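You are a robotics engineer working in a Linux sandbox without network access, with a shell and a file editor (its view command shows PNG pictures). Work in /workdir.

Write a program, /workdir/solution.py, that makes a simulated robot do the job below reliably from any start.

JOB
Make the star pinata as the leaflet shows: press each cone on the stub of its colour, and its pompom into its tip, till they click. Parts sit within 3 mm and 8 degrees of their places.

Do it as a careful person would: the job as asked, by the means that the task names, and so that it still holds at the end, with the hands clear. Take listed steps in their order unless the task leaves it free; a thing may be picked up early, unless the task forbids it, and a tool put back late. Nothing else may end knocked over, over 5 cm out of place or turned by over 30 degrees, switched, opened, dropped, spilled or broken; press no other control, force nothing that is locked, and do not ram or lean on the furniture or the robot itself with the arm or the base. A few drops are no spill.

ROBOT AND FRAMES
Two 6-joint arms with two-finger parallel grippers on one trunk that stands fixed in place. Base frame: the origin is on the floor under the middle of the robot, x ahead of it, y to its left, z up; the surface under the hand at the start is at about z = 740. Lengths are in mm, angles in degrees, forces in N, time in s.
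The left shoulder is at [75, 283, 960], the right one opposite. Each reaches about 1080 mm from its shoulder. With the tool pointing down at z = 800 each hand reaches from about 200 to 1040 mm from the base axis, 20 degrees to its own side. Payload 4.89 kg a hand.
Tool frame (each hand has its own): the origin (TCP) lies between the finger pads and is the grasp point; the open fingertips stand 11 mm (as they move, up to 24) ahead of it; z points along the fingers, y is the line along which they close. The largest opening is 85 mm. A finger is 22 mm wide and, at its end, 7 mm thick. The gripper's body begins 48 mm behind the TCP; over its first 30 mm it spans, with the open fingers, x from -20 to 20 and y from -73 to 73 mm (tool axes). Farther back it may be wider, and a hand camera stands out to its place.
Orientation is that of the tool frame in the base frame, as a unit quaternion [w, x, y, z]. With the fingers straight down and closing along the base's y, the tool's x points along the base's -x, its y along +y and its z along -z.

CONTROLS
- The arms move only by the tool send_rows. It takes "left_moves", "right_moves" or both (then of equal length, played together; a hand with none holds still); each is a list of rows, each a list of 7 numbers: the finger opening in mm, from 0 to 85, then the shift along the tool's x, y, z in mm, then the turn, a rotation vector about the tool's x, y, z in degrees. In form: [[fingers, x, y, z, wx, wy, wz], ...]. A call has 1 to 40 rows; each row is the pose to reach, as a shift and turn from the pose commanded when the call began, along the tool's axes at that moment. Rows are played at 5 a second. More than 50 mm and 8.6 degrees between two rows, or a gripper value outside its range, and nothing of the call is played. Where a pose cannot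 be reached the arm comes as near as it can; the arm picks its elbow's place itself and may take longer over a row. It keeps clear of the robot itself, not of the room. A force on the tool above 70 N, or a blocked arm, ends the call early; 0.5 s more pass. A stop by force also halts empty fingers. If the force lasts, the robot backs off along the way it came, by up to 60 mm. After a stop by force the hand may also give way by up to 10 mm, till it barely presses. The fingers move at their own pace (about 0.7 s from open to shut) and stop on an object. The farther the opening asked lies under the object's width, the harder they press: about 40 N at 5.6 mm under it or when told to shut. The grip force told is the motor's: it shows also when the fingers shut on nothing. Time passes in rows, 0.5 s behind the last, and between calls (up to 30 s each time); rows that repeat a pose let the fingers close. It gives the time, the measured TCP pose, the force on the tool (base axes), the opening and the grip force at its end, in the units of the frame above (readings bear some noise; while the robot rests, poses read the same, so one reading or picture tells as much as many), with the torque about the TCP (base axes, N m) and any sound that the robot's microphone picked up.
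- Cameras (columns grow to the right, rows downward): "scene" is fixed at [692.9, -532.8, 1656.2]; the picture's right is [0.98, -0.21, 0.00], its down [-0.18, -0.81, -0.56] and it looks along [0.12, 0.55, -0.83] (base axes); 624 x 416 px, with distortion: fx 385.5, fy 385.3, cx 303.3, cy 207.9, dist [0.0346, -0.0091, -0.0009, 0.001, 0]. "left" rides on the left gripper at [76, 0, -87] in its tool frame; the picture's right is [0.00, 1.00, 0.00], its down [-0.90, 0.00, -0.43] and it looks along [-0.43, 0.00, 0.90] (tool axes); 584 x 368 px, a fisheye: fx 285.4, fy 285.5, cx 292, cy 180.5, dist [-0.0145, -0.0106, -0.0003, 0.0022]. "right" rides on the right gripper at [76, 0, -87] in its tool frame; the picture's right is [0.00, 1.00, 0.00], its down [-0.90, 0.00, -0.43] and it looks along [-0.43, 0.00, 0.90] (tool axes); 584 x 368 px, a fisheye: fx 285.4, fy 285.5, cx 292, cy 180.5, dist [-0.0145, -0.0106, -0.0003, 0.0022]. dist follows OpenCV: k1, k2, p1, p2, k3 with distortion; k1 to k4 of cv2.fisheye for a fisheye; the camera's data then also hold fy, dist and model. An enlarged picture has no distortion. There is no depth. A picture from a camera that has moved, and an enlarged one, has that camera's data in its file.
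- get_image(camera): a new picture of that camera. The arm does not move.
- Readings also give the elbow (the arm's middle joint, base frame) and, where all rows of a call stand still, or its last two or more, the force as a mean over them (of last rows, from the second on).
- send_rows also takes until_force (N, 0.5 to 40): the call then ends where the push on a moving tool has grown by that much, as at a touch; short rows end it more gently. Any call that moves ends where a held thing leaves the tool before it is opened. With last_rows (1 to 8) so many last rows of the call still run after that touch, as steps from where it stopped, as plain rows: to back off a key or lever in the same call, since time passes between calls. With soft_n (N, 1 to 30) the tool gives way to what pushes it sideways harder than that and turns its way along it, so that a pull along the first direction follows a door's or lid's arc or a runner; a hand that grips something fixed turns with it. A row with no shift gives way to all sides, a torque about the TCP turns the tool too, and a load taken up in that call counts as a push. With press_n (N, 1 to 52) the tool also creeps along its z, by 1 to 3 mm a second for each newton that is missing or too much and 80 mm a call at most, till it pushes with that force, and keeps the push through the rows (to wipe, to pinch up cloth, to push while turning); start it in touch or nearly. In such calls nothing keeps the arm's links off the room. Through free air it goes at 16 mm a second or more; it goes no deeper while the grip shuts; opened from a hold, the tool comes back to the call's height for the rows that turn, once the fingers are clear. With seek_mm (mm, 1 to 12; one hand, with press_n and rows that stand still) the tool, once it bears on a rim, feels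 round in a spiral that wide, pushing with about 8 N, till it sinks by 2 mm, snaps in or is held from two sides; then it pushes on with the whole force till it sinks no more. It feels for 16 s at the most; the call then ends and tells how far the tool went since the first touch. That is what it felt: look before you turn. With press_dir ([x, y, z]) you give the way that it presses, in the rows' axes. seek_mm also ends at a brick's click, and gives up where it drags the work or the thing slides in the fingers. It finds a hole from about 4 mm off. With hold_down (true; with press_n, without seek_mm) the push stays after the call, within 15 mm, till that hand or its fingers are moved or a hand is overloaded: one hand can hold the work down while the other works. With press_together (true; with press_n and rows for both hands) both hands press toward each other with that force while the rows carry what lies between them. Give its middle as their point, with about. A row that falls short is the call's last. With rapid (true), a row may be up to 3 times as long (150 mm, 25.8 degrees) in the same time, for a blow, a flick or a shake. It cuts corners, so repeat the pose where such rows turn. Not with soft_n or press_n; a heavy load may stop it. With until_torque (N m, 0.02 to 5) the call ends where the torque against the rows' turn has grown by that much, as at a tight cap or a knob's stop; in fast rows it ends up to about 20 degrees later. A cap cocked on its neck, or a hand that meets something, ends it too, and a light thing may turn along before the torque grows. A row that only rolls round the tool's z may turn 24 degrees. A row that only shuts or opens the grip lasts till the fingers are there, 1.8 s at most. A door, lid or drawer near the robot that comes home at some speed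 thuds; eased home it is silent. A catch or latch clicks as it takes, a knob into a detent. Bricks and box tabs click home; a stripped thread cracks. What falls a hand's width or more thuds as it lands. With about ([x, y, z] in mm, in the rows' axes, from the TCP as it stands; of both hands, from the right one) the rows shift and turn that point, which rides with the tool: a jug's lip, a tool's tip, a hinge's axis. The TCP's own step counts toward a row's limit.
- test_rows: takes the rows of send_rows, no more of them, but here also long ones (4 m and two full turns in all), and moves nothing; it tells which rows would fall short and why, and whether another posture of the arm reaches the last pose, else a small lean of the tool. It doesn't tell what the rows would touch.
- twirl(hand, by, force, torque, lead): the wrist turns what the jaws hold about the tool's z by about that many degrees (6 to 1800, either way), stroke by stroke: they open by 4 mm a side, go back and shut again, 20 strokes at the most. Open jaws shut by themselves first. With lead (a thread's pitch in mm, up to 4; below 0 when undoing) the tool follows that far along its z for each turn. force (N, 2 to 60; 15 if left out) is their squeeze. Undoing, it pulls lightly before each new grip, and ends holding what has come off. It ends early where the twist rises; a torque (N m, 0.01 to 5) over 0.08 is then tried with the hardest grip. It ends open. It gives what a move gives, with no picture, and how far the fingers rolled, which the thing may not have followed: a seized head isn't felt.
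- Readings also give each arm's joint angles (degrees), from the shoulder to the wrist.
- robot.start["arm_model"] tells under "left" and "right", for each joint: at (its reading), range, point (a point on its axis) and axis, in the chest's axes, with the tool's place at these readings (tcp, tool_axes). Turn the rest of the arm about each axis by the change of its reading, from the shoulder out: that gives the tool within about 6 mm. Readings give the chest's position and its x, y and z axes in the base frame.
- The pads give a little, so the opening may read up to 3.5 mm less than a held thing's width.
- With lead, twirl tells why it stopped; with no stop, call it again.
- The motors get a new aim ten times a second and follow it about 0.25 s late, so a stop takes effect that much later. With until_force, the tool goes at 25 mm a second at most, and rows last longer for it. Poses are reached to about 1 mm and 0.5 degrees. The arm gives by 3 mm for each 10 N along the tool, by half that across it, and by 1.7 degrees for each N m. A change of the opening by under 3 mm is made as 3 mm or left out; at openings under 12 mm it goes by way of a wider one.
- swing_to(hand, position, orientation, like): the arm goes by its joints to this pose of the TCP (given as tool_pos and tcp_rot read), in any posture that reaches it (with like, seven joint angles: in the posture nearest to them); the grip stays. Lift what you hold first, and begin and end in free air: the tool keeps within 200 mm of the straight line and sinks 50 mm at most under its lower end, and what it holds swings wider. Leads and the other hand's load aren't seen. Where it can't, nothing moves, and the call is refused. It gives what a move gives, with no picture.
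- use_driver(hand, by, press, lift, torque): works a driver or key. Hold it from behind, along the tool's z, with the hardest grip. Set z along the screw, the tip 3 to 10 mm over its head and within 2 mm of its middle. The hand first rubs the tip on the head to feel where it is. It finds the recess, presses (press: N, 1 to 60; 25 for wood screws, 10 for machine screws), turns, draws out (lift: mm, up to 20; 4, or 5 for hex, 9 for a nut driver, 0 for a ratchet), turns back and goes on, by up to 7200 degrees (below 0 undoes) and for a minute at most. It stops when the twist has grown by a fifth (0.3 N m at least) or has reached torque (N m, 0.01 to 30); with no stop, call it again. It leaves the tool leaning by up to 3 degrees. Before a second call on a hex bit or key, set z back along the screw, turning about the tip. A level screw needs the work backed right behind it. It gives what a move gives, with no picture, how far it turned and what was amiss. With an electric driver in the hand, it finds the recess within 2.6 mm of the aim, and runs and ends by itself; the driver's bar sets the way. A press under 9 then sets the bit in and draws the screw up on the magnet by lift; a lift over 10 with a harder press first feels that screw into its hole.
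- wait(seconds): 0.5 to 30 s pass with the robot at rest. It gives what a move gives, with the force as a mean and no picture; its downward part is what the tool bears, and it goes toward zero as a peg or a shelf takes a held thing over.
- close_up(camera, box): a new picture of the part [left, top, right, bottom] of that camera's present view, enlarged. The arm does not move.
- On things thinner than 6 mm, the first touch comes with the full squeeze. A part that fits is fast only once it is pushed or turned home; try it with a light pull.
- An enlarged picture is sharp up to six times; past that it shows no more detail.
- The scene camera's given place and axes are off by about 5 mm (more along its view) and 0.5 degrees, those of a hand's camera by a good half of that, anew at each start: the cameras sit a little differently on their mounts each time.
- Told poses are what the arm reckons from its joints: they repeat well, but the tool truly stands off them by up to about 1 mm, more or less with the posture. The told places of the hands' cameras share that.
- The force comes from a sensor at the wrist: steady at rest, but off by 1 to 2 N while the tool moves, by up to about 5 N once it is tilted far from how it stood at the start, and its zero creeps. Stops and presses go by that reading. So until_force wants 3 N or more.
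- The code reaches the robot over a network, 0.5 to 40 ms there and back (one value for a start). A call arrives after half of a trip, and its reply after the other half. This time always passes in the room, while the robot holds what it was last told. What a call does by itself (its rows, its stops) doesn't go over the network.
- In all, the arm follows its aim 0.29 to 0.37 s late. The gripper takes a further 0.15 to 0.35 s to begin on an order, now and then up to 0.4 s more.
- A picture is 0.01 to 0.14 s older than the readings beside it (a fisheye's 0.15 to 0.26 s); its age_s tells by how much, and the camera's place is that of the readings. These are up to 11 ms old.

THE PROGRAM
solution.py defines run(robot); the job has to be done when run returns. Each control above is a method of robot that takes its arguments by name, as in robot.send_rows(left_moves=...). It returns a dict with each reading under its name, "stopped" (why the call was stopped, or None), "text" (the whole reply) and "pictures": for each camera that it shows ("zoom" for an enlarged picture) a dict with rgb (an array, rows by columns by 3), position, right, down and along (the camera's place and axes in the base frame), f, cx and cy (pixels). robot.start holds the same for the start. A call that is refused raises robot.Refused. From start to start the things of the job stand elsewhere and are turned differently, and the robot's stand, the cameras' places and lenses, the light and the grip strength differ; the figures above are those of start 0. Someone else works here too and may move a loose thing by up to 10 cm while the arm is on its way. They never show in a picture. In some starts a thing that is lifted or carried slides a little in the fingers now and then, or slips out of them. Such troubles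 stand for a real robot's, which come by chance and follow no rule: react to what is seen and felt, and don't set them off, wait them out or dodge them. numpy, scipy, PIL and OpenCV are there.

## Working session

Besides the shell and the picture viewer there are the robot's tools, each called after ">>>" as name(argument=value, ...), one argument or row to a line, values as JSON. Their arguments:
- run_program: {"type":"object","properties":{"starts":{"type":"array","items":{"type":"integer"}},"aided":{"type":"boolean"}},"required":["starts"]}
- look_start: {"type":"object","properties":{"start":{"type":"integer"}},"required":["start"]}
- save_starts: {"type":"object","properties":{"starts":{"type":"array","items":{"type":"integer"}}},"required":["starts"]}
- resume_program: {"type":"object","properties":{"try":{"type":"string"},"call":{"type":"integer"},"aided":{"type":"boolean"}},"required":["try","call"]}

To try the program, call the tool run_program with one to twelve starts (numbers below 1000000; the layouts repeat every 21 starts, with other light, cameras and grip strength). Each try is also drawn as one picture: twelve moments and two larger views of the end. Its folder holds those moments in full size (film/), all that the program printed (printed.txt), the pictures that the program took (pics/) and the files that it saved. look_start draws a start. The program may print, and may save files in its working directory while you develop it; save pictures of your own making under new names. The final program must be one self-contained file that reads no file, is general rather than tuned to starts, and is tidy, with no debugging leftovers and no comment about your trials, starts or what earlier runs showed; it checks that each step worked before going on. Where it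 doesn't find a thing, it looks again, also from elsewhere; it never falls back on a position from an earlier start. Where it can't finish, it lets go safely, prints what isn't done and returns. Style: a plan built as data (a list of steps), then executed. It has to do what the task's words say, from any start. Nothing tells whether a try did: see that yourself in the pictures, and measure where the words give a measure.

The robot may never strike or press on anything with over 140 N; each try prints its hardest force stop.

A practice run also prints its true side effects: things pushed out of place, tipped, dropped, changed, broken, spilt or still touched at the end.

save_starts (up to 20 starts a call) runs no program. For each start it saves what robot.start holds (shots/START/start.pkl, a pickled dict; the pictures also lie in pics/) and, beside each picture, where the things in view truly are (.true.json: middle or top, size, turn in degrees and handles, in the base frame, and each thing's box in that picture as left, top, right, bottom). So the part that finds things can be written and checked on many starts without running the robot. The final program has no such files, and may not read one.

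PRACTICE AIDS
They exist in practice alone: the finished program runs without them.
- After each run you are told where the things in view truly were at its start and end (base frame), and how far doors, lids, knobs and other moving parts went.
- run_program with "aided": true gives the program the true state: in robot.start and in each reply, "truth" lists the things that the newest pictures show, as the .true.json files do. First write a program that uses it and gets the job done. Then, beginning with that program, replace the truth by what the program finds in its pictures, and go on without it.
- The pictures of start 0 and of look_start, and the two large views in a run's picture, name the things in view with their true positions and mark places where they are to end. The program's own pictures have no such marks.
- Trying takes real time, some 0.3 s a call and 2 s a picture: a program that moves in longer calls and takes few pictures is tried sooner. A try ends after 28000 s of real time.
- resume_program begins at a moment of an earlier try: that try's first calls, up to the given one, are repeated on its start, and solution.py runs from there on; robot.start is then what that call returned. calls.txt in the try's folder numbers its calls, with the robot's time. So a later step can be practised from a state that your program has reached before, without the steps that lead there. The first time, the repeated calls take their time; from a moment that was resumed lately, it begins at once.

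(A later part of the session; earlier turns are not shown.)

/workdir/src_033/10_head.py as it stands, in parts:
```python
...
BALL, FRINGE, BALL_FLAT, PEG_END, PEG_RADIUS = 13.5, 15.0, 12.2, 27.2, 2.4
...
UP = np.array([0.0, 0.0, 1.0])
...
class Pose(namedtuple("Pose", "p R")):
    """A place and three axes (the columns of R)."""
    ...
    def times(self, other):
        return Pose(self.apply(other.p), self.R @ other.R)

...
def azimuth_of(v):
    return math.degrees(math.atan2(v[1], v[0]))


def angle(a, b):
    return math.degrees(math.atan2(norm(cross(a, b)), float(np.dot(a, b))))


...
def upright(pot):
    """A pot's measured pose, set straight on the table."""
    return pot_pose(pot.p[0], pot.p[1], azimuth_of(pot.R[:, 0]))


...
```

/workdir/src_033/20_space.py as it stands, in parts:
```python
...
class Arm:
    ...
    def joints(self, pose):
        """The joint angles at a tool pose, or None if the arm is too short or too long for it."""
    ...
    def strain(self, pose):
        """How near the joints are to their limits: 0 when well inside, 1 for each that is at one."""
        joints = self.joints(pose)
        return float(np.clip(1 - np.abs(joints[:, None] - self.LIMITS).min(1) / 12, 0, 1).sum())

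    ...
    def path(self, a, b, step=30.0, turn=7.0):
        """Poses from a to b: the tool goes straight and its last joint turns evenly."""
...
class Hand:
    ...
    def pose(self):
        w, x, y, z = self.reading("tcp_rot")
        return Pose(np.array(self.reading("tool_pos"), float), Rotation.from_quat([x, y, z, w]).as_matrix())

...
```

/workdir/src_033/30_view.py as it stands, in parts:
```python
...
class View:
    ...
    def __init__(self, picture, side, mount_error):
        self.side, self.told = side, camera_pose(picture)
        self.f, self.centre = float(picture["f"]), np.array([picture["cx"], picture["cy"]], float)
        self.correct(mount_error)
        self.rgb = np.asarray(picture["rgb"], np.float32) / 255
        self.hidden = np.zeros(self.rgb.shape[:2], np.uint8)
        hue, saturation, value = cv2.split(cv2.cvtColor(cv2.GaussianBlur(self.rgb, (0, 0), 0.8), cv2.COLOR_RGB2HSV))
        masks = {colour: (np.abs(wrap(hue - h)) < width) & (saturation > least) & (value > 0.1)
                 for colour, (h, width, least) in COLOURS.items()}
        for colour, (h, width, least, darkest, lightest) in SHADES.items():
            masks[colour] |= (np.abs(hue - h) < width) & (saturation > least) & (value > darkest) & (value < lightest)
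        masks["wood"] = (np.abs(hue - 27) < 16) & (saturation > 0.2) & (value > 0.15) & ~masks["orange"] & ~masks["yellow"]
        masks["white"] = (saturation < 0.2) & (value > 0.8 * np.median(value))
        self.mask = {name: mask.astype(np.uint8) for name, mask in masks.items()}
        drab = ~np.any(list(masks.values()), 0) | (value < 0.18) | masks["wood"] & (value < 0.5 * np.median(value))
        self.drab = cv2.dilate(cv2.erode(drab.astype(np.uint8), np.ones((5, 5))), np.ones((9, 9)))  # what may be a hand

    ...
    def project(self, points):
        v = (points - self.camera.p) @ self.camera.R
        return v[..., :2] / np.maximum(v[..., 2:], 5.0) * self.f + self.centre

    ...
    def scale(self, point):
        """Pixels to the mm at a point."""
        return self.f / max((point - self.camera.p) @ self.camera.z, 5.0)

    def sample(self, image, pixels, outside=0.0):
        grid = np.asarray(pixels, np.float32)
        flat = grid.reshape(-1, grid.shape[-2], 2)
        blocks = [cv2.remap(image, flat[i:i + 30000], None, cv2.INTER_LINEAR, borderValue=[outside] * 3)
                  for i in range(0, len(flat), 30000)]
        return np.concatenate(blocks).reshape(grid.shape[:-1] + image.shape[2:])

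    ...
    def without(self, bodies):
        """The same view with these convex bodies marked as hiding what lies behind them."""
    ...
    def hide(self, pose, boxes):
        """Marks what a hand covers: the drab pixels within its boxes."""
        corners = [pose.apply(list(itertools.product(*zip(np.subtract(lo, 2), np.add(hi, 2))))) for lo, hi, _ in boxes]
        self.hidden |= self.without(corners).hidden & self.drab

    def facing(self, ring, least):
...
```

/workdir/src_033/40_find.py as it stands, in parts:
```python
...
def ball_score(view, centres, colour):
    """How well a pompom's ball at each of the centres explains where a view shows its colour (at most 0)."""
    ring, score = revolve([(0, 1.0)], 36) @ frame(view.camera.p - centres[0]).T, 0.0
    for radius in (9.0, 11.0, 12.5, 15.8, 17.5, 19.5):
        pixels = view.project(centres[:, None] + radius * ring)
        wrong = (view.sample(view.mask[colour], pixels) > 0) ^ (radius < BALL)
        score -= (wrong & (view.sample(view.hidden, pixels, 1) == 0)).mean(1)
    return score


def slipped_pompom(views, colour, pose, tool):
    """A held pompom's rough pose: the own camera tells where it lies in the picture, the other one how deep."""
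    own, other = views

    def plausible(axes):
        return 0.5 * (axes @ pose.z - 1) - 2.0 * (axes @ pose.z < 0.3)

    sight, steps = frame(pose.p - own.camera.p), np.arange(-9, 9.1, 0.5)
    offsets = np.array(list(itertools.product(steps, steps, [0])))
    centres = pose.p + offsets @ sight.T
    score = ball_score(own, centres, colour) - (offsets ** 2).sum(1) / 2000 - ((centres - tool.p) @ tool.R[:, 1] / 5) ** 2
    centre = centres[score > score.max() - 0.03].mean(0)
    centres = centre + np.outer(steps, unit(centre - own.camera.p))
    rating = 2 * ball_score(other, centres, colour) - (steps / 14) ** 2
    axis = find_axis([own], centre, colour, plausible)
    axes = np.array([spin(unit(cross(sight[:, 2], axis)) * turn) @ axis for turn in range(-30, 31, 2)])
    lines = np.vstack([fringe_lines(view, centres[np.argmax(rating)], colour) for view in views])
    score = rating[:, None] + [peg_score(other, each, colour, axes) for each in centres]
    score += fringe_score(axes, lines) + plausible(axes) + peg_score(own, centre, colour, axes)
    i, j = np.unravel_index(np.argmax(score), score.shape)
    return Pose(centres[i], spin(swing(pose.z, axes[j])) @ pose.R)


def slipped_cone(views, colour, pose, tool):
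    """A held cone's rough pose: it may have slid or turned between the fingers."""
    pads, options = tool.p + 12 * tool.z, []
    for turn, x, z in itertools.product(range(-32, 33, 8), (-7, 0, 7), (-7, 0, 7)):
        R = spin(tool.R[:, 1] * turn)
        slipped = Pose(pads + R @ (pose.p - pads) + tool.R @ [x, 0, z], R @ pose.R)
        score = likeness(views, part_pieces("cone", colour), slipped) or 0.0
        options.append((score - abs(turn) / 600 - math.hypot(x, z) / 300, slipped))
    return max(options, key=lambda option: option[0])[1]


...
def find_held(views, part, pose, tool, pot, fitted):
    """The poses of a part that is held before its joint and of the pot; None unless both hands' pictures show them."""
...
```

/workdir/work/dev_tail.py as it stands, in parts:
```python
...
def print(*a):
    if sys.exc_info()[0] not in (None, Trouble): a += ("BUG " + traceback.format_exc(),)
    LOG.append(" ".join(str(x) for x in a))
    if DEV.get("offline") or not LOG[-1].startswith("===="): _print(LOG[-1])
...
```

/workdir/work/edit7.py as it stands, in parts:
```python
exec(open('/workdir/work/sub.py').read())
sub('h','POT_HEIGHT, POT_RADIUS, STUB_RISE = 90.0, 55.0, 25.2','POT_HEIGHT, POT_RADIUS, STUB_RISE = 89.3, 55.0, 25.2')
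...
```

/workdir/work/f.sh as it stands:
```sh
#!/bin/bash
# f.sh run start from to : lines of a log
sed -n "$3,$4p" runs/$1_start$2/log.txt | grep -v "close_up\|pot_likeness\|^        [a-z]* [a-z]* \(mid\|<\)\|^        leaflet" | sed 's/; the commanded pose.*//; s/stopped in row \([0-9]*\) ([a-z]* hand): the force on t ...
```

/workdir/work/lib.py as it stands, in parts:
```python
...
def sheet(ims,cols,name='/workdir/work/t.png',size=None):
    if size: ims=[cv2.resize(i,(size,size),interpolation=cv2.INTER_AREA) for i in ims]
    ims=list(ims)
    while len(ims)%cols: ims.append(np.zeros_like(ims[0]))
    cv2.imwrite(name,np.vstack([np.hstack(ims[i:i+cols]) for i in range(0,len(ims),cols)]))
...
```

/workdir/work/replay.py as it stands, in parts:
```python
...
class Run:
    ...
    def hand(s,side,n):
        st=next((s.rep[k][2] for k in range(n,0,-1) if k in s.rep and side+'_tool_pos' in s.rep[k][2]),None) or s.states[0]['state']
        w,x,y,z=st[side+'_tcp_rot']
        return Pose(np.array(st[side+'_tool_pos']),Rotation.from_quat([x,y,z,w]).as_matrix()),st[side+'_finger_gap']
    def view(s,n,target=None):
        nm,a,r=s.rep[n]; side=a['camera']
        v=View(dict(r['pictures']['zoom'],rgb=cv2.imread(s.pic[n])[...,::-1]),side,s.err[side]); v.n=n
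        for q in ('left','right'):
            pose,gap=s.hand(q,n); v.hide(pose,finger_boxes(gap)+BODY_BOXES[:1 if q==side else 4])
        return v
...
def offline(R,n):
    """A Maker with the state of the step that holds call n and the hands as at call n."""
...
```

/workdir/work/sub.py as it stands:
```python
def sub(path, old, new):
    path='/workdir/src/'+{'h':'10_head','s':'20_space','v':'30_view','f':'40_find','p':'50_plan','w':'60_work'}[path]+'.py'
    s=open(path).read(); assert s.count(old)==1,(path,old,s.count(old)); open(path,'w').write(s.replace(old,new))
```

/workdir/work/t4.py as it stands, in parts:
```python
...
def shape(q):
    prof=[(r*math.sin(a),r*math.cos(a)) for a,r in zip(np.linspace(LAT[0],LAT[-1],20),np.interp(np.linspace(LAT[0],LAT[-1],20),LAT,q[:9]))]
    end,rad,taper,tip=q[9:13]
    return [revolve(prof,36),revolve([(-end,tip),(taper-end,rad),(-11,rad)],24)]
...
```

```bash
cd /workdir; cat > work/t46.py <<'E'
exec(open('/workdir/work/replay.py').read())
for d in sorted(glob.glob('/workdir/runs/03[23]_start*')):
    R=Run(os.path.basename(d)); seen=set()
    for k,n,x in R.notes:
        if k=='measure' and x['load'][0][1]=='yellow' and x['load'][0] not in seen:
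            part=x['load'][0]; seen.add(part); side='left' if part[0]=='cone' else 'right'
            m=offline(R,n); h=m.rig.hands[side]
            print(os.path.basename(d),part[0],x['pot'].p[:2].round(),h.arm.joints(h.pose).round(),'tilt',round(angle(h.pose.z,-UP)),'az',round(azimuth_of(h.pose.z)),'strain %.1f'%h.arm.strain(h.pose))
E
python work/t46.py | sort -k2,2 -s; grep -n "fit pompom yellow" runs/033_start21/log.txt
```

```text
032_start0 cone [753.  24.] [ -3.  66.  29.  34. 150. -26.] tilt 76 az -120 strain 0.3
032_start1 cone [749.   2.] [ -5.  67.  25.  32. 151. -26.] tilt 76 az -121 strain 0.5
032_start13 cone [753.  63.] [ -1.  65.  30.  33. 147. -24.] tilt 75 az -121 strain 0.1
032_start14 cone [755.  -6.] [-10.  54.  93. 231. 130.   4.] tilt 85 az -50 strain 0.0
032_start15 cone [745. -86.] [ -15.   51.   89.  210.  134. -166.] tilt 76 az -61 strain 0.8
032_start16 cone [754. -32.] [-13.  55.  91. 230. 128.   4.] tilt 85 az -50 strain 0.0
032_start18 cone [756.  -6.] [-10.  54.  94. 232. 130.   4.] tilt 85 az -50 strain 0.0
032_start3 cone [749. -26.] [-12.  54.  94. 231. 129.   4.] tilt 85 az -51 strain 0.0
032_start4 cone [759.  15.] [ -8.  47.  99. 217. 130.  12.] tilt 76 az -50 strain 0.0
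032_start6 cone [737. -89.] [-18.  56.  88. 229. 122.   3.] tilt 85 az -51 strain 0.0
032_start7 cone [748.  75.] [ -9.  32.  84. 130. 114.  59.] tilt 28 az -70 strain 0.0
033_start21 cone [752.  20.] [ -4.  66.  28.  33. 150. -25.] tilt 76 az -120 strain 0.3
033_start23 cone [752. -52.] [-14.  56.  90. 229. 126.   3.] tilt 85 az -51 strain 0.0
033_start26 cone [740. -87.] [-11.  68.  24.  39. 156. -34.] tilt 76 az -120 strain 1.1
033_start28 cone [745.  75.] [ -8.  31.  84. 129. 115.  60.] tilt 28 az -71 strain 0.0
033_start29 cone [750.  56.] [ -1.  64.  32.  33. 148. -24.] tilt 76 az -120 strain 0.2
033_start30 cone [746. -96.] [ -15.   52.   88.  210.  134. -166.] tilt 76 az -61 strain 0.9
033_start31 cone [739. -87.] [-11.  68.  25.  41. 156. -35.] tilt 76 az -121 strain 1.0
033_start32 cone [755.  69.] [  0.  65.  29.  31. 147. -23.] tilt 76 az -120 strain 0.1
033_start33 cone [756.  37.] [ -2.  66.  27.  32. 149. -25.] tilt 75 az -120 strain 0.2
033_start35 cone [754.  -9.] [-10.  54.  94. 232. 130.   4.] tilt 85 az -51 strain 0.0
032_start0 pompom [735.  97.] [ 28.  43.  51. 107.  90.  -1.] tilt 14 az 29 strain 0.0
032_start1 pompom [751.  61.] [ 21.  47.  40.  90.  76. -77.] tilt 14 az 98 strain 0.0
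032_start13 pompom [745. 103.] [ 17.  37.  81. 157.  51. -50.] tilt 53 az 69 strain 0.0
032_start14 pompom [751.  58.] [ 15.  34.  88. 164.  55. -20.] tilt 53 az 61 strain 0.0
032_start15 pompom [754. -18.] [ 19.  35.  64. 113.  87. -14.] tilt 14 az 33 strain 0.0
032_start16 pompom [746.   5.] [ 21.  36.  62. 112.  88.  -8.] tilt 14 az 30 strain 0.0
032_start18 pompom [737.  96.] [ 28.  35.  87. 174.  90.  12.] tilt 53 az 28 strain 0.0
032_start3 pompom [746.  34.] [ 11.  33.  88. 156.  47. -32.] tilt 53 az 69 strain 0.0
032_start4 pompom [753.  71.] [ 26.  42.  51. 108.  89.  -5.] tilt 14 az 29 strain 0.0
032_start6 pompom [752. -30.] [  4.  34.  97. 176.  36. -38.] tilt 66 az 66 strain 0.0
032_start7 pompom [702. 130.] [ 18.  39.  89. 183.  45. -27.] tilt 66 az 70 strain 0.0
033_start21 pompom [745.  98.] [ 28.  45.  47. 105.  88.  -5.] tilt 13 az 35 strain 0.0
033_start23 pompom [753.  48.] [ 10.  39.  89. 177.  38. -33.] tilt 66 az 69 strain 0.0
033_start28 pompom [708. 122.] [ 18.  39.  89. 183.  44. -28.] tilt 66 az 70 strain 0.0
033_start29 pompom [734.  83.] [ 14.  39.  89. 179.  41. -31.] tilt 66 az 69 strain 0.0
033_start30 pompom [755. -41.] [  4.  29.  92. 151.  44. -39.] tilt 53 az 69 strain 0.0
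033_start31 pompom [751.  14.] [  7.  37.  92. 176.  36. -38.] tilt 66 az 69 strain 0.0
033_start32 pompom [742. 102.] [ 15.  41.  85. 179.  42. -30.] tilt 66 az 69 strain 0.0
033_start33 pompom [744.  79.] [ 14.  40.  88. 181.  43. -29.] tilt 66 az 67 strain 0.0
033_start35 pompom [748.  70.] [ 25.  38.  94. 198.  87.  -1.] tilt 66 az 29 strain 0.0
1042:fit pompom yellow: the yellow pompom does not line up
```

```bash
cd /workdir; W=270 work/f.sh 033 21 999 1055 | grep -v "^ *like"
```

```text
  #551 t1105 R 1 rows  -> [ 741.8 -192.8  836.3] F[ 1.8 -1.8  0.5] gap 37.2/0 of 37.0
  take (pompom, yellow) right Grasp(cost 1.5 <[ 738.9 -203.9  792.5] z az -105.0 tilt 166.0 x az 75.0> open 37 direct True)
    #552 t1108 R 11 rows {'until_force': 5} -> [ 739.3 -204.   792.4] F[ 0.8 -1.   1.5] gap 37.2/0 of 37.0
    #553 t1110 R 2 rows  -> [ 739.4 -203.8  792.6] F[ 0.6 -1.3  4.1] gap 25.6/30 of 17.0
    #554 t1112 R 6 rows  -> [ 739.  -203.8  832.3] F[ 1.  -1.   0.3] gap 25.6/31 of 17.0
set_on (pompom, yellow) right
  #555 t1118 R 25 rows  -> [ 741.1   96.8 1036.7] F[-0.9 -0.8 -1.1] gap 26.0/32 of 17.0
  watch right <[ 740.6   96.3 1009.3] z az 34.4 tilt 166.4 x az -147.0>
    #556 t1122 L 15 rows  -> [ 659.6  209.6 1053.4] F[0.7 3.4 0.2] gap 80.8/0 of 80.0
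  = measure seat [ 0.3 -0.2 31.7] lean 11.8 peg [3.7 4.3 5.1] moved [-3.8 -1.2  4.7] 11.8 | yellow pompom mid [ 740.7   96.3 1016.8] az 68 tilt 12 [truth #558 [ 747.  100. 1013.] tilt 6 yaw 48.0] | pot [741.4  97.2 829.9] yaw 74.5 [truth #558 [743.  98. 812.] tilt 0 yaw
  #559 t1125 R 7 rows  -> [ 740.    93.9 1024.8] F[-1.9 -1.3 -2.1] gap 26.0/32 of 17.0
  = measure seat [ 4.7  1.7 23.2] lean 5.7 peg [ 7.3  1.3 -3.9] moved [-3.8 -1.7  3.2] 5.8 | yellow pompom mid [ 737.2   95.3 1008.3] az 8 tilt 6 [truth #561 [ 749.  100. 1003.] tilt 10 yaw 38.0] | pot [742.   97.8 830. ] yaw 74.5 [truth #561 [743.  98. 812.] tilt 0 yaw
  #562 t1127 R 4 rows  -> [ 742.6   97.2 1022.2] F[-1.9 -1.7 -2.2] gap 26.0/32 of 17.0
  = measure seat [-1.6 -0.6 19.8] lean 2.8 peg [-0.4 -1.1 -7.3] moved [ 2.3  0.5 -1. ] 3.0 | yellow pompom mid [ 743.7   99.5 1004.5] az -3 tilt 3 [truth #564 [ 755.  101. 1001.] tilt 16 yaw 28.0] | pot [742.1  98.  829.6] yaw 74.5 [truth #564 [743.  98. 812.] tilt 0 ya
  #565 t1130 R 3 rows  -> [ 740.6   96.  1021.9] F[-1.7 -1.5 -2.3] gap 26.0/32 of 17.0
  = measure seat [ 1.6  0.2 19.7] lean 6.5 peg [ 3.8  2.3 -7.3] moved [-1.6 -0.5  0.4] 6.2 | yellow pompom mid [ 740.5   97.  1004.7] az 56 tilt 7 [truth #567 [ 753.  100. 1001.] tilt 18 yaw 29.0] | pot [742.   98.  829.8] yaw 74.5 [truth #567 [743.  98. 812.] tilt 0 ya
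  #568 t1132 R 3 rows  -> [ 741.8   95.4 1022.6] F[-2.7 -2.  -2.8] gap 26.0/32 of 17.0
  = measure seat [-2.5  0.6 19.9] lean 10.0 peg [-4.2  4.9 -6.9] moved [ 1.3  0.1 -0.4] 10.2 | yellow pompom mid [ 744.9   97.2 1005.3] az 128 tilt 10 [truth #570 [ 756.  101. 1003.] tilt 23 yaw 28.0] | pot [742.   98.6 830.2] yaw 74.4 [truth #570 [743.  98. 812.] tilt 
  #571 t1135 R 4 rows  -> [ 740.1   93.7 1022.1] F[-2.5 -1.6 -2.7] gap 26.0/32 of 17.0
  = measure seat [-1.  -0.6 19.4] lean 8.8 peg [ 0.8 -4.4 -7.5] moved [0.4 1.1 0.1] 9.1 | yellow pompom mid [ 741.2   99.8 1005.2] az -52 tilt 9 [truth #573 [ 752.  102. 1003.] tilt 22 yaw 24.0] | pot [741.8  98.8 830.6] yaw 74.4 [truth #573 [743.  98. 812.] tilt 0 yaw 
  #574 t1138 R 4 rows  -> [ 738.3   94.5 1023.2] F[-1.9 -2.  -3. ] gap 26.0/32 of 17.0
  = measure seat [ 1.8  0.1 20.8] lean 2.7 peg [ 3.1  0.2 -6.3] moved [-1.5 -1.   0.6] 2.8 | yellow pompom mid [ 739.2   97.6 1006.5] az 13 tilt 3 [truth #576 [ 752.  101. 1004.] tilt 23 yaw 27.0] | pot [741.6  99.2 830.5] yaw 74.4 [truth #576 [743.  98. 812.] tilt 0 ya
fit pompom yellow: the yellow pompom does not line up
recover
  #577 t1142 L 13 rows  -> [ 500.8  400.5 1099.5] F[ 0.4 -0.3  0.2] gap 80.8/0 of 80.0
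  put_down right right
    #578 t1147 R 16 rows  -> [ 738.8 -383.   800.1] F[-0.2 -2.   0.5] gap 26.0/32 of 17.0
    #579 t1149 R 11 rows {'until_force': 4} -> [ 739.  -383.3  784.4] F[ 0.5 -0.9  1.6] gap 26.0/32 of 17.0 TOUCH 8
    #580 t1150 R 2 rows  -> [ 739.  -383.4  784.4] F[ 0.  -1.3  0.1] gap 38.4/0 of 38.0
    #581 t1152 R 6 rows  -> [ 735.3 -377.2  829. ] F[ 0.1 -1.4 -0.6] gap 38.4/0 of 38.0
  #582 t1155 R 13 rows  -> [ 499.  -399.2 1099.3] F[ 0.3 -0.9  0.1] gap 38.4/0 of 38.0
  survey
    #583 t1158 L 13 rows  -> [ 730.4  129.8 1150.5] F[ 0.4  0.4 -0.2] gap 85.2/0 of 85.0
    #585 t1161 L 11 rows  -> [ 729.6  401.3 1149.8] F[0.3 0.4 0.3] gap 85.2/0 of 85.0
```

```bash
cd /workdir; cat work/t32.py; cat work/t34.py; cat work/b31.sh; cat work/t31.py 2>/dev/null | head -60
```

```text
exec(open('/workdir/work/replay.py').read())
if os.path.exists('/workdir/work/try.py') and os.environ.get('TRY'): exec(open('/workdir/work/try.py').read())
np.set_printoptions(precision=1,suppress=True,linewidth=200)
ims=[]
for a in sys.argv[1:]:
    run,s,n0=a.split(':'); n0=int(n0); R=Run(f'{run}_start{s}')
    if run=='031': R.err=pickle.load(open(f'work/d/cal_{s}.pkl','rb'))['B']
    d=[d for k,n,d in R.notes if k=='measure' and n==n0][0]; part,load=d['load']
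    vs=[R.view(n0),R.view(n0+1)]; tool=R.hand(vs[0].side,n0)[0]
    r=find_held(vs,part,tool.times(load),tool,upright(d['pot']),d['fitted'])
    t=R.truth(n0+1,f'{part[1]} {part[0]}')
    if r is None: print(n0,'unseen'); r=[tool.times(load),d['pot']]
    p,pot=r; seat=pot.times(stub_pose(part[1],SEAT[part[0]]))
    print(a,'mid',p.p+p.z*(45.9 if part[0]=='cone' else -6.1)-t['centre'],'tilt %.0f'%angle(p.z,UP),t['tilt'],'peg',seat.inverse().apply(p.p-PEG_END*p.z),'pot',pot.p)
    for v in vs:
        im=(np.clip(v.rgb[...,::-1],0,1)**0.7*255).astype(np.uint8).copy()
        for pts in ([p.apply(PEG),p.apply(OUTLINE['pompom'])] if part[0]=='pompom' else [p.apply(OUTLINE['cone']),seat.apply(STUB)]):
            h=cv2.convexHull(v.project(pts).astype(np.float32))[:,0]
            cv2.polylines(im,[np.round(h*8).astype(np.int32)],True,(255,255,255),1,cv2.LINE_AA,3)
        c=v.project(p.p+p.z*(-15 if part[0]=='pompom' else 25)); w=int((30 if part[0]=='pompom' else 80)*v.scale(p.p))
        im=cv2.getRectSubPix(im,(2*w,2*w),tuple(map(float,c))); im=cv2.resize(im,(300,300),interpolation=cv2.INTER_AREA)
        cv2.putText(im,a,(3,14),0,0.5,(0,255,255),1); ims.append(im)
sheet(ims,6)
exec(open('/workdir/work/replay.py').read())
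np.set_printoptions(precision=2,suppress=True,linewidth=220)
src=open('/workdir/src/40_find.py').read()
a=src.index('def find_held'); b=src.index('def top_view')
exec(src[a:b].replace("        if met >","        print(' met',[likeness([view], [Piece(taker, colour)], poses[1]) for view in beyond],'scores',scores,'pot',poses[1].p,'moved',poses[0].p-rough.p,'eye',copies[1].camera.p-eye0); DBG.update(locals())\n        if met >").replace("    kind, colour = part\n","    kind, colour = part; eye0=views[1].camera.p\n"))
DBG={}; ims=[]
for a in sys.argv[1:]:
    run,s,n0=a.split(':'); n0=int(n0); R=Run(f'{run}_start{s}')
    if run=='031': R.err=pickle.load(open(f'work/d/cal_{s}.pkl','rb'))['B']
    d=[d for k,n,d in R.notes if k=='measure' and n==n0][0]; part,load=d['load']
    vs=[R.view(n0),R.view(n0+1)]; tool=R.hand(vs[0].side,n0)[0]
    print(a); r=find_held(vs,part,tool.times(load),tool,upright(d['pot']),d['fitted'])
    for v in DBG['copies']:
        im=(np.clip(v.rgb[...,::-1],0,1)**0.7*255).astype(np.uint8).copy(); p,pot=DBG['poses']
        im[v.hidden>0]//=2
        for pts in [p.apply(PEG),p.apply(OUTLINE[part[0]]),pot.apply(DBG['taker'])]:
            h=cv2.convexHull(v.project(pts).astype(np.float32))[:,0]
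            cv2.polylines(im,[np.round(h*8).astype(np.int32)],True,(255,255,255),1,cv2.LINE_AA,3)
        ims.append(cv2.putText(cv2.resize(im,(300,300),interpolation=cv2.INTER_AREA),a,(3,14),0,0.5,(0,255,255),1))
sheet(ims,6)
#!/bin/bash
# b31.sh NAME kind runsA -- runsB
cd /workdir; N=$1; K=${2:-pompom}
A=${A:-"032:0 032:1 032:3 032:4 032:6 032:7 031:8 031:11"}; B=${B:-"032:13 032:14 032:15 032:16 032:18 031:10 031:12 031:2"}
python work/t31.py $K $A > work/p0.txt 2>&1 &
python work/t31.py $K $B > work/p1.txt 2>&1; wait
cat work/p0.txt work/p1.txt > work/$N.txt
python - <<P
import re,numpy as np
L=open('work/$N.txt').read().split('\n'); rows=[]
for l in L:
    m=re.search(r'err (\S+) (\S+) (\S+) tilt (\S+) tip (\S+)',l)
    if m:
        r=[float(x) for x in m.groups()]; rows.append(r)
        if np.linalg.norm(r[:3])>2.8 or abs(r[3])>4.5 or abs(r[4])>2.2: print(l)
    elif l: print(l)
rows=np.array(rows); print(len(rows),'mean',rows.mean(0).round(2),'sd',rows.std(0).round(2),'mad',(1.48*np.median(abs(rows-np.median(rows,0)),0)).round(2))
P
# held pompom benchmark: t31.py kind run:start ...
exec(open('/workdir/work/replay.py').read())
np.set_printoptions(precision=1,suppress=True,linewidth=200)
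if os.path.exists('/workdir/work/try.py') and os.environ.get('TRY'): exec(open('/workdir/work/try.py').read())
kind=sys.argv[1]
for a in sys.argv[2:]:
    run,s=a.split(':'); R=Run(f'{run}_start{s}')
    if run=='031': R.err=pickle.load(open(f'work/d/cal_{s}.pkl','rb'))['B']
    prev=None
    for k,n0,d in R.notes:
        if k!='measure' or d['load'][0][0]!=kind or n0+1 not in R.pic: continue
        part,load=d['load']; t0=time.process_time()
        vs=[R.view(n0),R.view(n0+1)]; tool=R.hand(vs[0].side,n0)[0]
        if prev and prev[0]==part and n0-prev[1]<5: load=prev[2]
        r=find_held(vs,part,tool.times(load),tool,upright(d['pot']),d['fitted'])
        t=R.truth(n0+1,f'{part[1]} {part[0]}')
        if r is None: print(a,n0,part[1],'UNSEEN',flush=True); prev=None; continue
        p,pot=r; prev=(part,n0,load_pose(tool,p))
        e=p.p+p.z*(45.9 if part[0]=='cone' else -6.1)-t['centre']; dt=angle(p.z,UP)-t['tilt']
        tip=e[2]-(21.1 if kind=='pompom' else 45.9)*(p.z[2]-math.cos(math.radians(t['tilt'])))
        print(a,n0,part[1],'err %.1f %.1f %.1f tilt %.1f tip %.1f'%(*e,dt,tip),'pegs',np.round([peg_score(v,p.p,part[1],p.z[None])[0] for v in vs],2).tolist() if kind=='pompom' else '','%.1fs'%(time.process_time()-t0),flush=True)
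```

```bash
cd /workdir; python work/t34.py 033:21:557 033:21:560 033:21:563 033:21:566 033:21:569 033:21:575
```

```text
033:21:557
 met [0.7720060040741932, 0.8297672740393289] scores [0.9102217236373235, np.float64(1.0)] pot [741.44  97.16 829.89] moved [ 0.73  0.94 -1.17] eye [-0.35 -0.28 -0.17]
033:21:560
 met [0.7745679387765445, 0.7915227304131546] scores [0.8617593574784058, np.float64(1.0)] pot [741.97  97.81 829.95] moved [-1.12 -0.1   0.61] eye [ 0.26  0.33 -0.14]
033:21:563
 met [0.7748000203800887, 0.7790832707152128] scores [0.8747937017708194, np.float64(1.0)] pot [742.08  97.98 829.56] moved [ 0.81  0.64 -0.4 ] eye [0.79 0.66 0.31]
033:21:566
 met [0.7775013415288551, 0.7855491528932749] scores [0.8556928695799889, np.float64(1.0)] pot [742.04  98.01 829.82] moved [-1.42 -0.13  1.04] eye [0.57 0.61 0.18]
033:21:569
 met [0.7719575735020469, 0.7866081530496795] scores [0.8541887348593009, np.float64(1.0)] pot [742.01  98.58 830.15] moved [-1.99 -0.26  0.77] eye [0.35 0.35 0.48]
033:21:575
 met [0.769514817238478, 0.7897432372048259] scores [0.8459447415329768, np.float64(1.0)] pot [741.55  99.25 830.52] moved [-1.11  0.71  0.2 ] eye [0.28 0.13 0.64]
```

View /workdir/work/t.png

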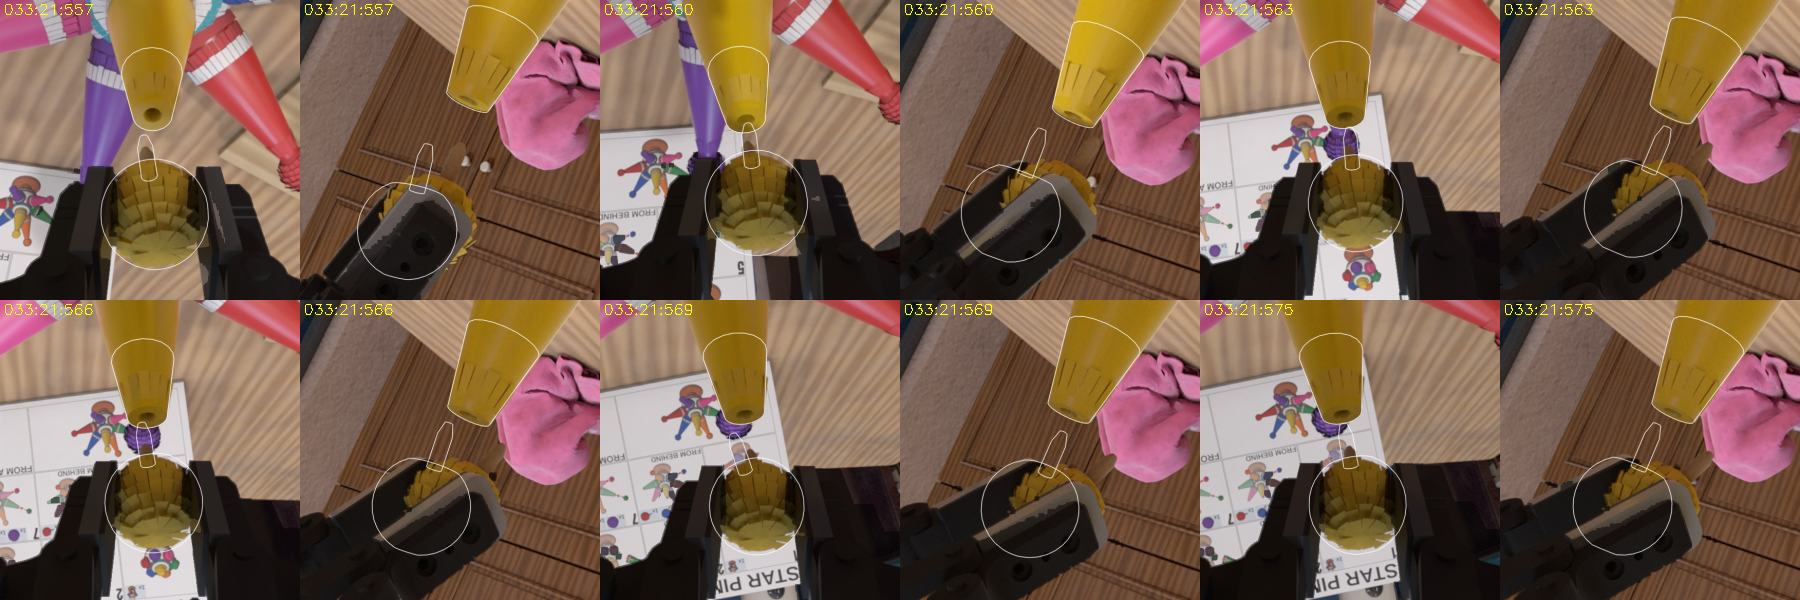

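```bash
cd /workdir; cat > work/t47.py <<'E'
exec(open('/workdir/work/replay.py').read())
np.set_printoptions(precision=2,suppress=True,linewidth=220)
src=open('/workdir/src/40_find.py').read()
a=src.index('def slipped_pompom'); b=src.index('def slipped_cone')
exec(src[a:b].replace("    return Pose(centres[i]","    DBG.update(locals())\n    return Pose(centres[i]"))
DBG={}; ims=[]
for a in sys.argv[1:]:
    run,s,n0=a.split(':'); n0=int(n0); R=Run(f'{run}_start{s}')
    d=[d for k,n,d in R.notes if k=='measure' and n==n0][0]; part,load=d['load']
    vs=[R.view(n0),R.view(n0+1)]; tool=R.hand(vs[0].side,n0)[0]
    r=find_held(vs,part,tool.times(load),tool,upright(d['pot']),d['fitted'])
    print('rating',DBG['rating'][::2]); print('score',DBG['score'].max(1)[::2],DBG['i'])
    v=DBG['other']; c=v.project(DBG['centre']); w=int(32*v.scale(DBG['centre']))
    im=(np.clip(v.rgb[...,::-1],0,1)**0.7*255).astype(np.uint8).copy(); im2=im.copy()
    im2[v.mask[part[1]]>0]=(0,255,0); im2[v.hidden>0]=im2[v.hidden>0]//2+np.array([90,0,0],np.uint8)
    for x in (im,im2): ims.append(cv2.resize(cv2.getRectSubPix(x,(2*w,2*w),tuple(map(float,c))),(450,450)))
    hsv=cv2.cvtColor(cv2.GaussianBlur(v.rgb,(0,0),0.8),cv2.COLOR_RGB2HSV); DBG['hsv']=cv2.resize(cv2.getRectSubPix(hsv,(2*w,2*w),tuple(map(float,c))),(450,450),interpolation=0)
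    for y in range(150,300,20): print(y,' | '.join('%3.0f %.2f %.2f'%tuple(DBG['hsv'][y,x]) for x in range(190,340,20)))
sheet(ims,4)
E
python work/t47.py 033:21:557
```

```text
rating [-2.14 -2.1  -2.19 -2.41 -2.52 -2.91 -3.1  -3.3  -3.51 -3.22 -3.01 -3.02 -2.88 -2.58 -3.13 -3.24 -3.47 -3.66 -4.02]
score [-1.86 -1.69 -1.86 -2.17 -1.86 -2.63 -2.46 -2.79 -2.91 -2.49 -2.29 -2.08 -1.99 -1.84 -2.44 -2.61 -2.9  -2.81 -3.43] 3
150  13 0.14 0.29 |  16 0.19 0.27 |  15 0.19 0.26 |  19 0.32 0.25 |  29 0.94 0.34 |  32 0.97 0.33 |  27 0.79 0.33 |  22 0.70 0.31
170  10 0.17 0.26 |  12 0.19 0.25 |  19 0.31 0.19 |  19 0.29 0.19 |  18 0.25 0.21 |  29 0.98 0.27 |  33 0.94 0.43 |  23 0.70 0.30
190  11 0.16 0.25 |  12 0.35 0.11 |  14 0.40 0.11 |  17 0.39 0.16 |  17 0.30 0.19 |  12 0.23 0.22 |  32 0.94 0.34 |  21 0.70 0.23
210   9 0.15 0.17 |  12 0.38 0.10 |  15 0.40 0.10 |  12 0.39 0.11 |  12 0.40 0.16 |  12 0.27 0.20 |  17 0.22 0.23 |  35 0.91 0.40
230  14 0.36 0.12 |  14 0.29 0.12 |  18 0.36 0.10 |  16 0.44 0.10 |  19 0.45 0.10 |  14 0.33 0.17 |  13 0.24 0.23 |  38 0.82 0.51
250  11 0.22 0.11 |  18 0.28 0.07 |  19 0.24 0.08 |  17 0.40 0.10 |  15 0.42 0.10 |  15 0.45 0.11 |  17 0.23 0.23 |  21 0.66 0.26
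270   6 0.21 0.12 |  10 0.51 0.03 |  28 0.30 0.06 |  17 0.35 0.11 |  20 0.40 0.10 |  17 0.25 0.20 |  33 0.80 0.33 |  19 0.75 0.19
290  17 0.25 0.11 |  15 0.28 0.10 |  11 0.24 0.09 |  14 0.32 0.11 |  22 0.31 0.16 |  36 0.58 0.31 |  23 0.80 0.19 |  21 0.67 0.22
```

View /workdir/work/t.png

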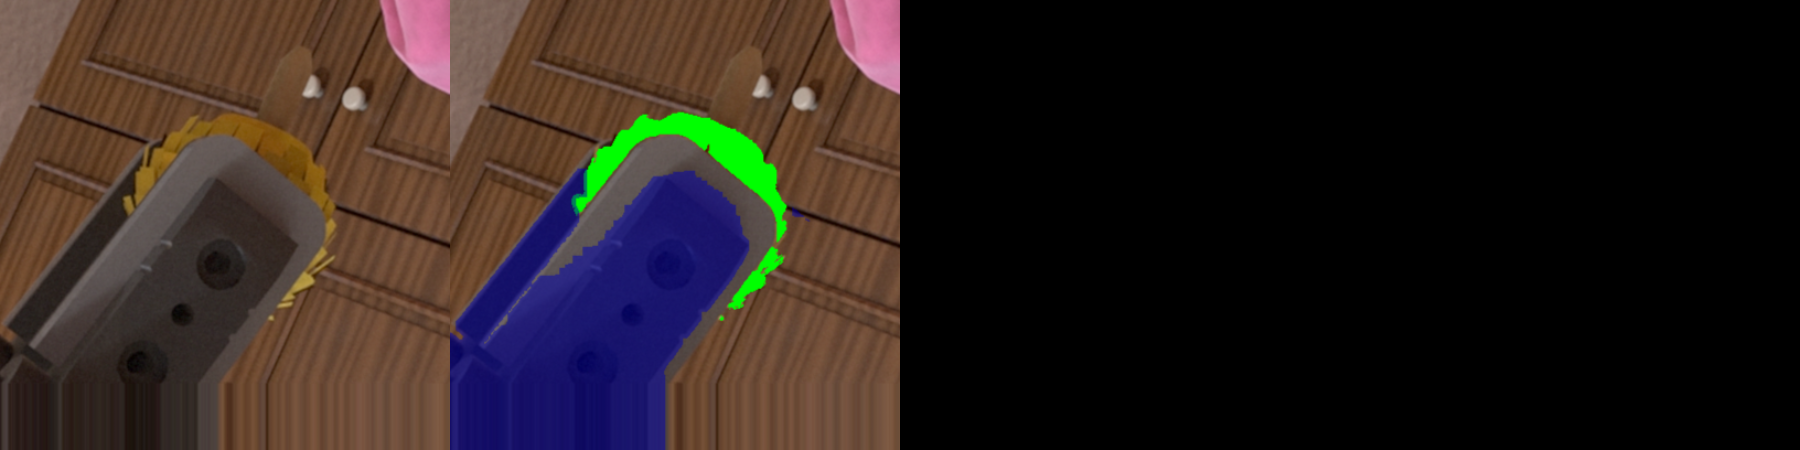

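```bash
cd /workdir; export A="032:0 032:1 032:3 032:4 032:6 032:7 033:21 033:23 033:28 033:29" B="032:13 032:14 032:15 032:16 032:18 033:30 033:31 033:32 033:33 033:35"; time work/b31.sh base33 pompom
cat > /tmp/e4.py <<'E'
exec(open('work/sub.py').read())
sub('v','''        self.hidden = np.zeros(self.rgb.shape[:2], np.uint8)
''','''        self.hidden = np.zeros(self.rgb.shape[:2], np.uint8)
        self.hands = np.zeros_like(self.hidden)  # where a hand may be
''')
sub('v','''        self.hidden |= self.without(corners).hidden & self.drab
''','''        self.hands |= self.without(corners).hidden
        self.hidden |= self.hands & self.drab
''')
sub('f','''        wrong = (view.sample(view.mask[colour], pixels) > 0) ^ (radius < BALL)
''','''        tinted = view.sample(view.mask[colour], pixels) > 0
        wrong = ~tinted & (view.sample(view.hands, pixels) == 0) if radius < BALL else tinted
''')
E
python /tmp/e4.py
```

```text
032:0 378 red err -0.3 2.9 0.0 tilt -0.6 tip -0.2 pegs [0.17, -0.0] 1.1s
032:0 508 green err -2.7 1.7 0.1 tilt -2.1 tip -0.6 pegs [0.97, 0.34] 1.7s
032:1 355 blue err 0.4 1.0 -0.3 tilt -5.0 tip -2.0 pegs [-0.33, -0.24] 1.0s
033:21 377 red err 0.6 -0.4 0.4 tilt -6.2 tip -1.6 pegs [0.03, -0.28] 0.8s
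033:21 474 pink err 2.0 1.9 1.5 tilt 3.3 tip 2.6 pegs [0.74, -0.12] 1.4s
033:21 480 pink err 2.0 1.0 -1.8 tilt 1.1 tip -1.4 pegs [0.97, 0.68] 1.4s
033:21 557 yellow err -6.3 -3.5 4.7 tilt 6.0 tip 5.1 pegs [-0.18, -0.28] 1.3s
033:21 560 yellow err -11.7 -4.7 6.2 tilt -4.3 tip 5.9 pegs [-0.38, 0.74] 1.1s
033:21 563 yellow err -11.3 -1.5 4.4 tilt -13.1 tip 3.6 pegs [0.22, 0.12] 1.2s
033:21 566 yellow err -12.4 -2.9 4.6 tilt -11.4 tip 3.7 pegs [-0.26, -0.05] 1.2s
033:21 569 yellow err -11.2 -3.6 3.2 tilt -13.1 tip 1.8 pegs [-0.2, 0.51] 1.2s
033:21 572 yellow err -10.7 -2.3 3.1 tilt -13.1 tip 1.8 pegs [-0.52, 0.3] 1.2s
033:21 575 yellow err -12.8 -3.4 3.4 tilt -20.5 tip 1.7 pegs [-0.46, -0.35] 1.2s
033:28 444 purple err 0.5 -2.2 -1.9 tilt 1.9 tip -1.3 pegs [0.38, 0.56] 1.5s
032:13 519 green err 0.3 1.2 -1.7 tilt -14.9 tip -6.6 pegs [0.0, -0.07] 1.3s
032:14 529 green UNSEEN
032:16 443 red err 0.1 -3.1 0.4 tilt -1.2 tip 0.0 pegs [0.49, 0.75] 1.4s
032:16 598 yellow err 2.1 0.7 0.3 tilt 7.3 tip 0.5 pegs [0.0, 0.24] 1.6s
032:16 601 yellow err 1.0 0.8 -1.4 tilt -7.9 tip -1.7 pegs [0.0, -0.01] 2.0s
032:18 475 purple err -2.9 -0.5 -0.9 tilt -8.7 tip -3.7 pegs [0.03, -0.36] 0.8s
032:18 489 purple err 1.9 4.2 2.3 tilt 5.7 tip 4.2 pegs [0.0, -0.05] 0.8s
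033:33 357 blue err -0.6 2.8 0.0 tilt -1.2 tip -0.4 pegs [-0.22, -0.07] 1.1s
033:35 354 blue err -1.2 2.1 -1.7 tilt 0.5 tip -1.6 pegs [0.71, 0.62] 1.3s
033:35 389 red err -1.3 3.2 -0.2 tilt -0.2 tip -0.3 pegs [0.04, 0.17] 1.0s
033:35 392 red err -0.9 3.3 -0.1 tilt -0.7 tip -0.3 pegs [0.1, 0.19] 1.0s
033:35 441 purple err -1.3 2.7 -0.8 tilt -1.3 tip -1.2 pegs [0.27, 0.61] 1.4s
033:35 478 pink err -0.9 2.6 1.0 tilt -0.6 tip 0.8 pegs [0.14, -0.34] 1.2s
033:35 515 green err -1.3 2.4 0.7 tilt 0.2 tip 0.7 pegs [0.27, -0.02] 1.3s
033:35 518 green err -1.7 2.2 0.9 tilt -0.8 tip 0.6 pegs [0.27, -0.06] 1.4s
033:35 521 green err -2.1 3.0 0.3 tilt -1.6 tip -0.3 pegs [0.11, -0.29] 1.3s
339 mean [-0.21  0.4  -0.39  0.01 -0.34] sd [1.76 1.15 1.07 2.51 1.01] mad [0.74 1.04 0.74 1.33 0.74]
real	3m57.101s
user	7m30.737s
sys	0m5.104s
```

```bash
cd /workdir; export A="032:0 032:1 032:3 032:4 032:6 032:7 033:21 033:23 033:28 033:29" B="032:13 032:14 032:15 032:16 032:18 033:30 033:31 033:32 033:33 033:35"; time work/b31.sh new33 pompom
```

```text
032:0 378 red err -0.3 2.9 0.0 tilt -0.6 tip -0.2 pegs [0.17, -0.0] 0.8s
032:0 508 green err -2.7 1.7 0.1 tilt -2.1 tip -0.6 pegs [0.97, 0.34] 1.8s
032:1 355 blue err 0.4 1.0 -0.3 tilt -5.0 tip -2.0 pegs [-0.33, -0.24] 0.9s
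032:6 587 yellow err -1.0 -1.8 0.8 tilt 12.1 tip 1.3 pegs [0.51, -0.06] 1.4s
033:21 377 red err 0.7 -0.3 0.4 tilt -6.8 tip -1.8 pegs [0.11, -0.24] 0.9s
033:21 471 pink err 1.3 -0.4 -4.7 tilt -4.4 tip -6.3 pegs [0.12, -0.03] 1.6s
033:21 480 pink err 1.9 1.0 -1.8 tilt 1.1 tip -1.5 pegs [0.97, 0.69] 1.6s
033:21 566 yellow err 1.6 1.6 1.0 tilt 10.3 tip 2.5 pegs [0.0, -0.09] 1.4s
033:28 444 purple err 0.5 -2.2 -1.9 tilt 1.8 tip -1.3 pegs [0.39, 0.55] 1.2s
033:28 571 yellow err -1.0 -3.2 0.1 tilt 10.2 tip 0.5 pegs [0.59, -0.15] 1.3s
032:13 519 green err 0.3 1.2 -1.7 tilt -14.9 tip -6.6 pegs [0.0, -0.07] 1.3s
032:14 529 green UNSEEN
032:16 443 red err 0.1 -3.1 0.3 tilt -1.2 tip -0.0 pegs [0.49, 0.79] 1.4s
032:16 598 yellow err 2.5 0.9 -0.3 tilt 5.6 tip -0.1 pegs [0.0, 0.36] 1.7s
032:16 601 yellow err 1.0 0.6 -1.2 tilt -8.7 tip -1.6 pegs [0.0, 0.06] 1.7s
032:18 438 red err 0.4 2.0 1.0 tilt 10.2 tip 4.6 pegs [0.01, -0.15] 1.0s
032:18 475 purple err -3.9 -0.1 -0.2 tilt -2.3 tip -1.0 pegs [0.17, -0.54] 1.0s
032:18 485 purple err 0.3 1.7 2.1 tilt 8.0 tip 4.8 pegs [0.0, -0.2] 1.0s
033:33 357 blue err -0.6 2.8 0.1 tilt -1.6 tip -0.4 pegs [-0.22, -0.11] 1.1s
033:35 354 blue err -1.2 2.1 -1.8 tilt 0.5 tip -1.6 pegs [0.71, 0.62] 1.3s
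033:35 389 red err -1.3 3.2 -0.2 tilt -0.2 tip -0.3 pegs [0.04, 0.17] 1.1s
033:35 392 red err -0.9 3.3 -0.2 tilt -0.6 tip -0.4 pegs [0.11, 0.18] 1.1s
033:35 441 purple err -1.3 2.6 -0.9 tilt -1.2 tip -1.3 pegs [0.27, 0.61] 1.4s
033:35 478 pink err -0.9 2.6 0.9 tilt -0.5 tip 0.8 pegs [0.14, -0.32] 1.1s
033:35 515 green err -1.3 2.4 0.7 tilt 0.2 tip 0.7 pegs [0.27, -0.02] 1.1s
033:35 518 green err -1.7 2.2 0.9 tilt -0.8 tip 0.6 pegs [0.27, -0.07] 1.2s
033:35 521 green err -2.1 3.0 0.2 tilt -1.6 tip -0.3 pegs [0.11, -0.28] 1.2s
033:35 547 yellow err -1.9 0.1 -0.1 tilt 12.2 tip 0.4 pegs [0.28, -0.1] 1.4s
339 mean [ 0.01  0.46 -0.48  0.34 -0.4 ] sd [0.81 1.02 0.86 2.12 0.91] mad [0.74 0.89 0.74 1.33 0.74]
real	3m51.545s
user	7m20.313s
sys	0m4.854s
```

```bash
cd /workdir; python work/t34.py 032:6:587 033:21:471 033:21:566 033:28:571 032:18:438 033:35:547 032:13:519 032:18:485 032:16:601 | cut -c1-150
```

```text
032:6:587
 met [0.7280889432261023, 0.7953174751826184] scores [0.8105253855331183, np.float64(1.0)] pot [752.03 -31.85 830.83] moved [-0.07  1.24 -1.02] eye [-
033:21:471
 met [0.8440760443729638, 0.7917932560669142] scores [0.9507164150399077, np.float64(1.0)] pot [743.08  96.86 829.48] moved [ 0.61 -0.2  -2.1 ] eye [1
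033:21:566
 met [0.7771283849600623, 0.7801688913102697] scores [0.8558190937685964, np.float64(1.0)] pot [741.91  98.12 829.97] moved [-0.61 -0.09  0.18] eye [0
033:28:571
 met [0.7147223227570676, 0.7526962899050906] scores [0.7471248047706943, np.float64(0.875)] pot [708.59 121.05 829.85] moved [-1.16  0.43 -0.94] eye 
032:18:438
 met [0.7313461083510764, 0.7942727405888385] scores [0.8659917035787106, np.float64(1.0)] pot [739.85  93.95 829.96] moved [-0.8  -0.67 -0.1 ] eye [0
033:35:547
 met [0.9132928475033738, 0.7916696718355571] scores [0.8831583552055993, np.float64(1.0)] pot [749.57  68.53 829.79] moved [-1.05 -0.22 -0.34] eye [-
032:13:519
 met [0.7729426751592356, 0.7864340395228769] scores [0.9669640858358118, np.float64(1.0)] pot [743.3  101.41 829.79] moved [-0.58  0.02  1.03] eye [0
032:18:485
 met [0.5671075330649799, 0.784581088612298] scores [0.773499890101839, np.float64(1.0)] pot [739.26  96.56 829.79] moved [-2.31  0.18  0.17] eye [-0.
032:16:601
 met [0.6492582921273404, 0.9203736282147943] scores [0.9300907953415253, np.float64(1.0)] pot [745.53   3.67 829.8 ] moved [-0.21 -0.03 -0.1 ] eye [-
```

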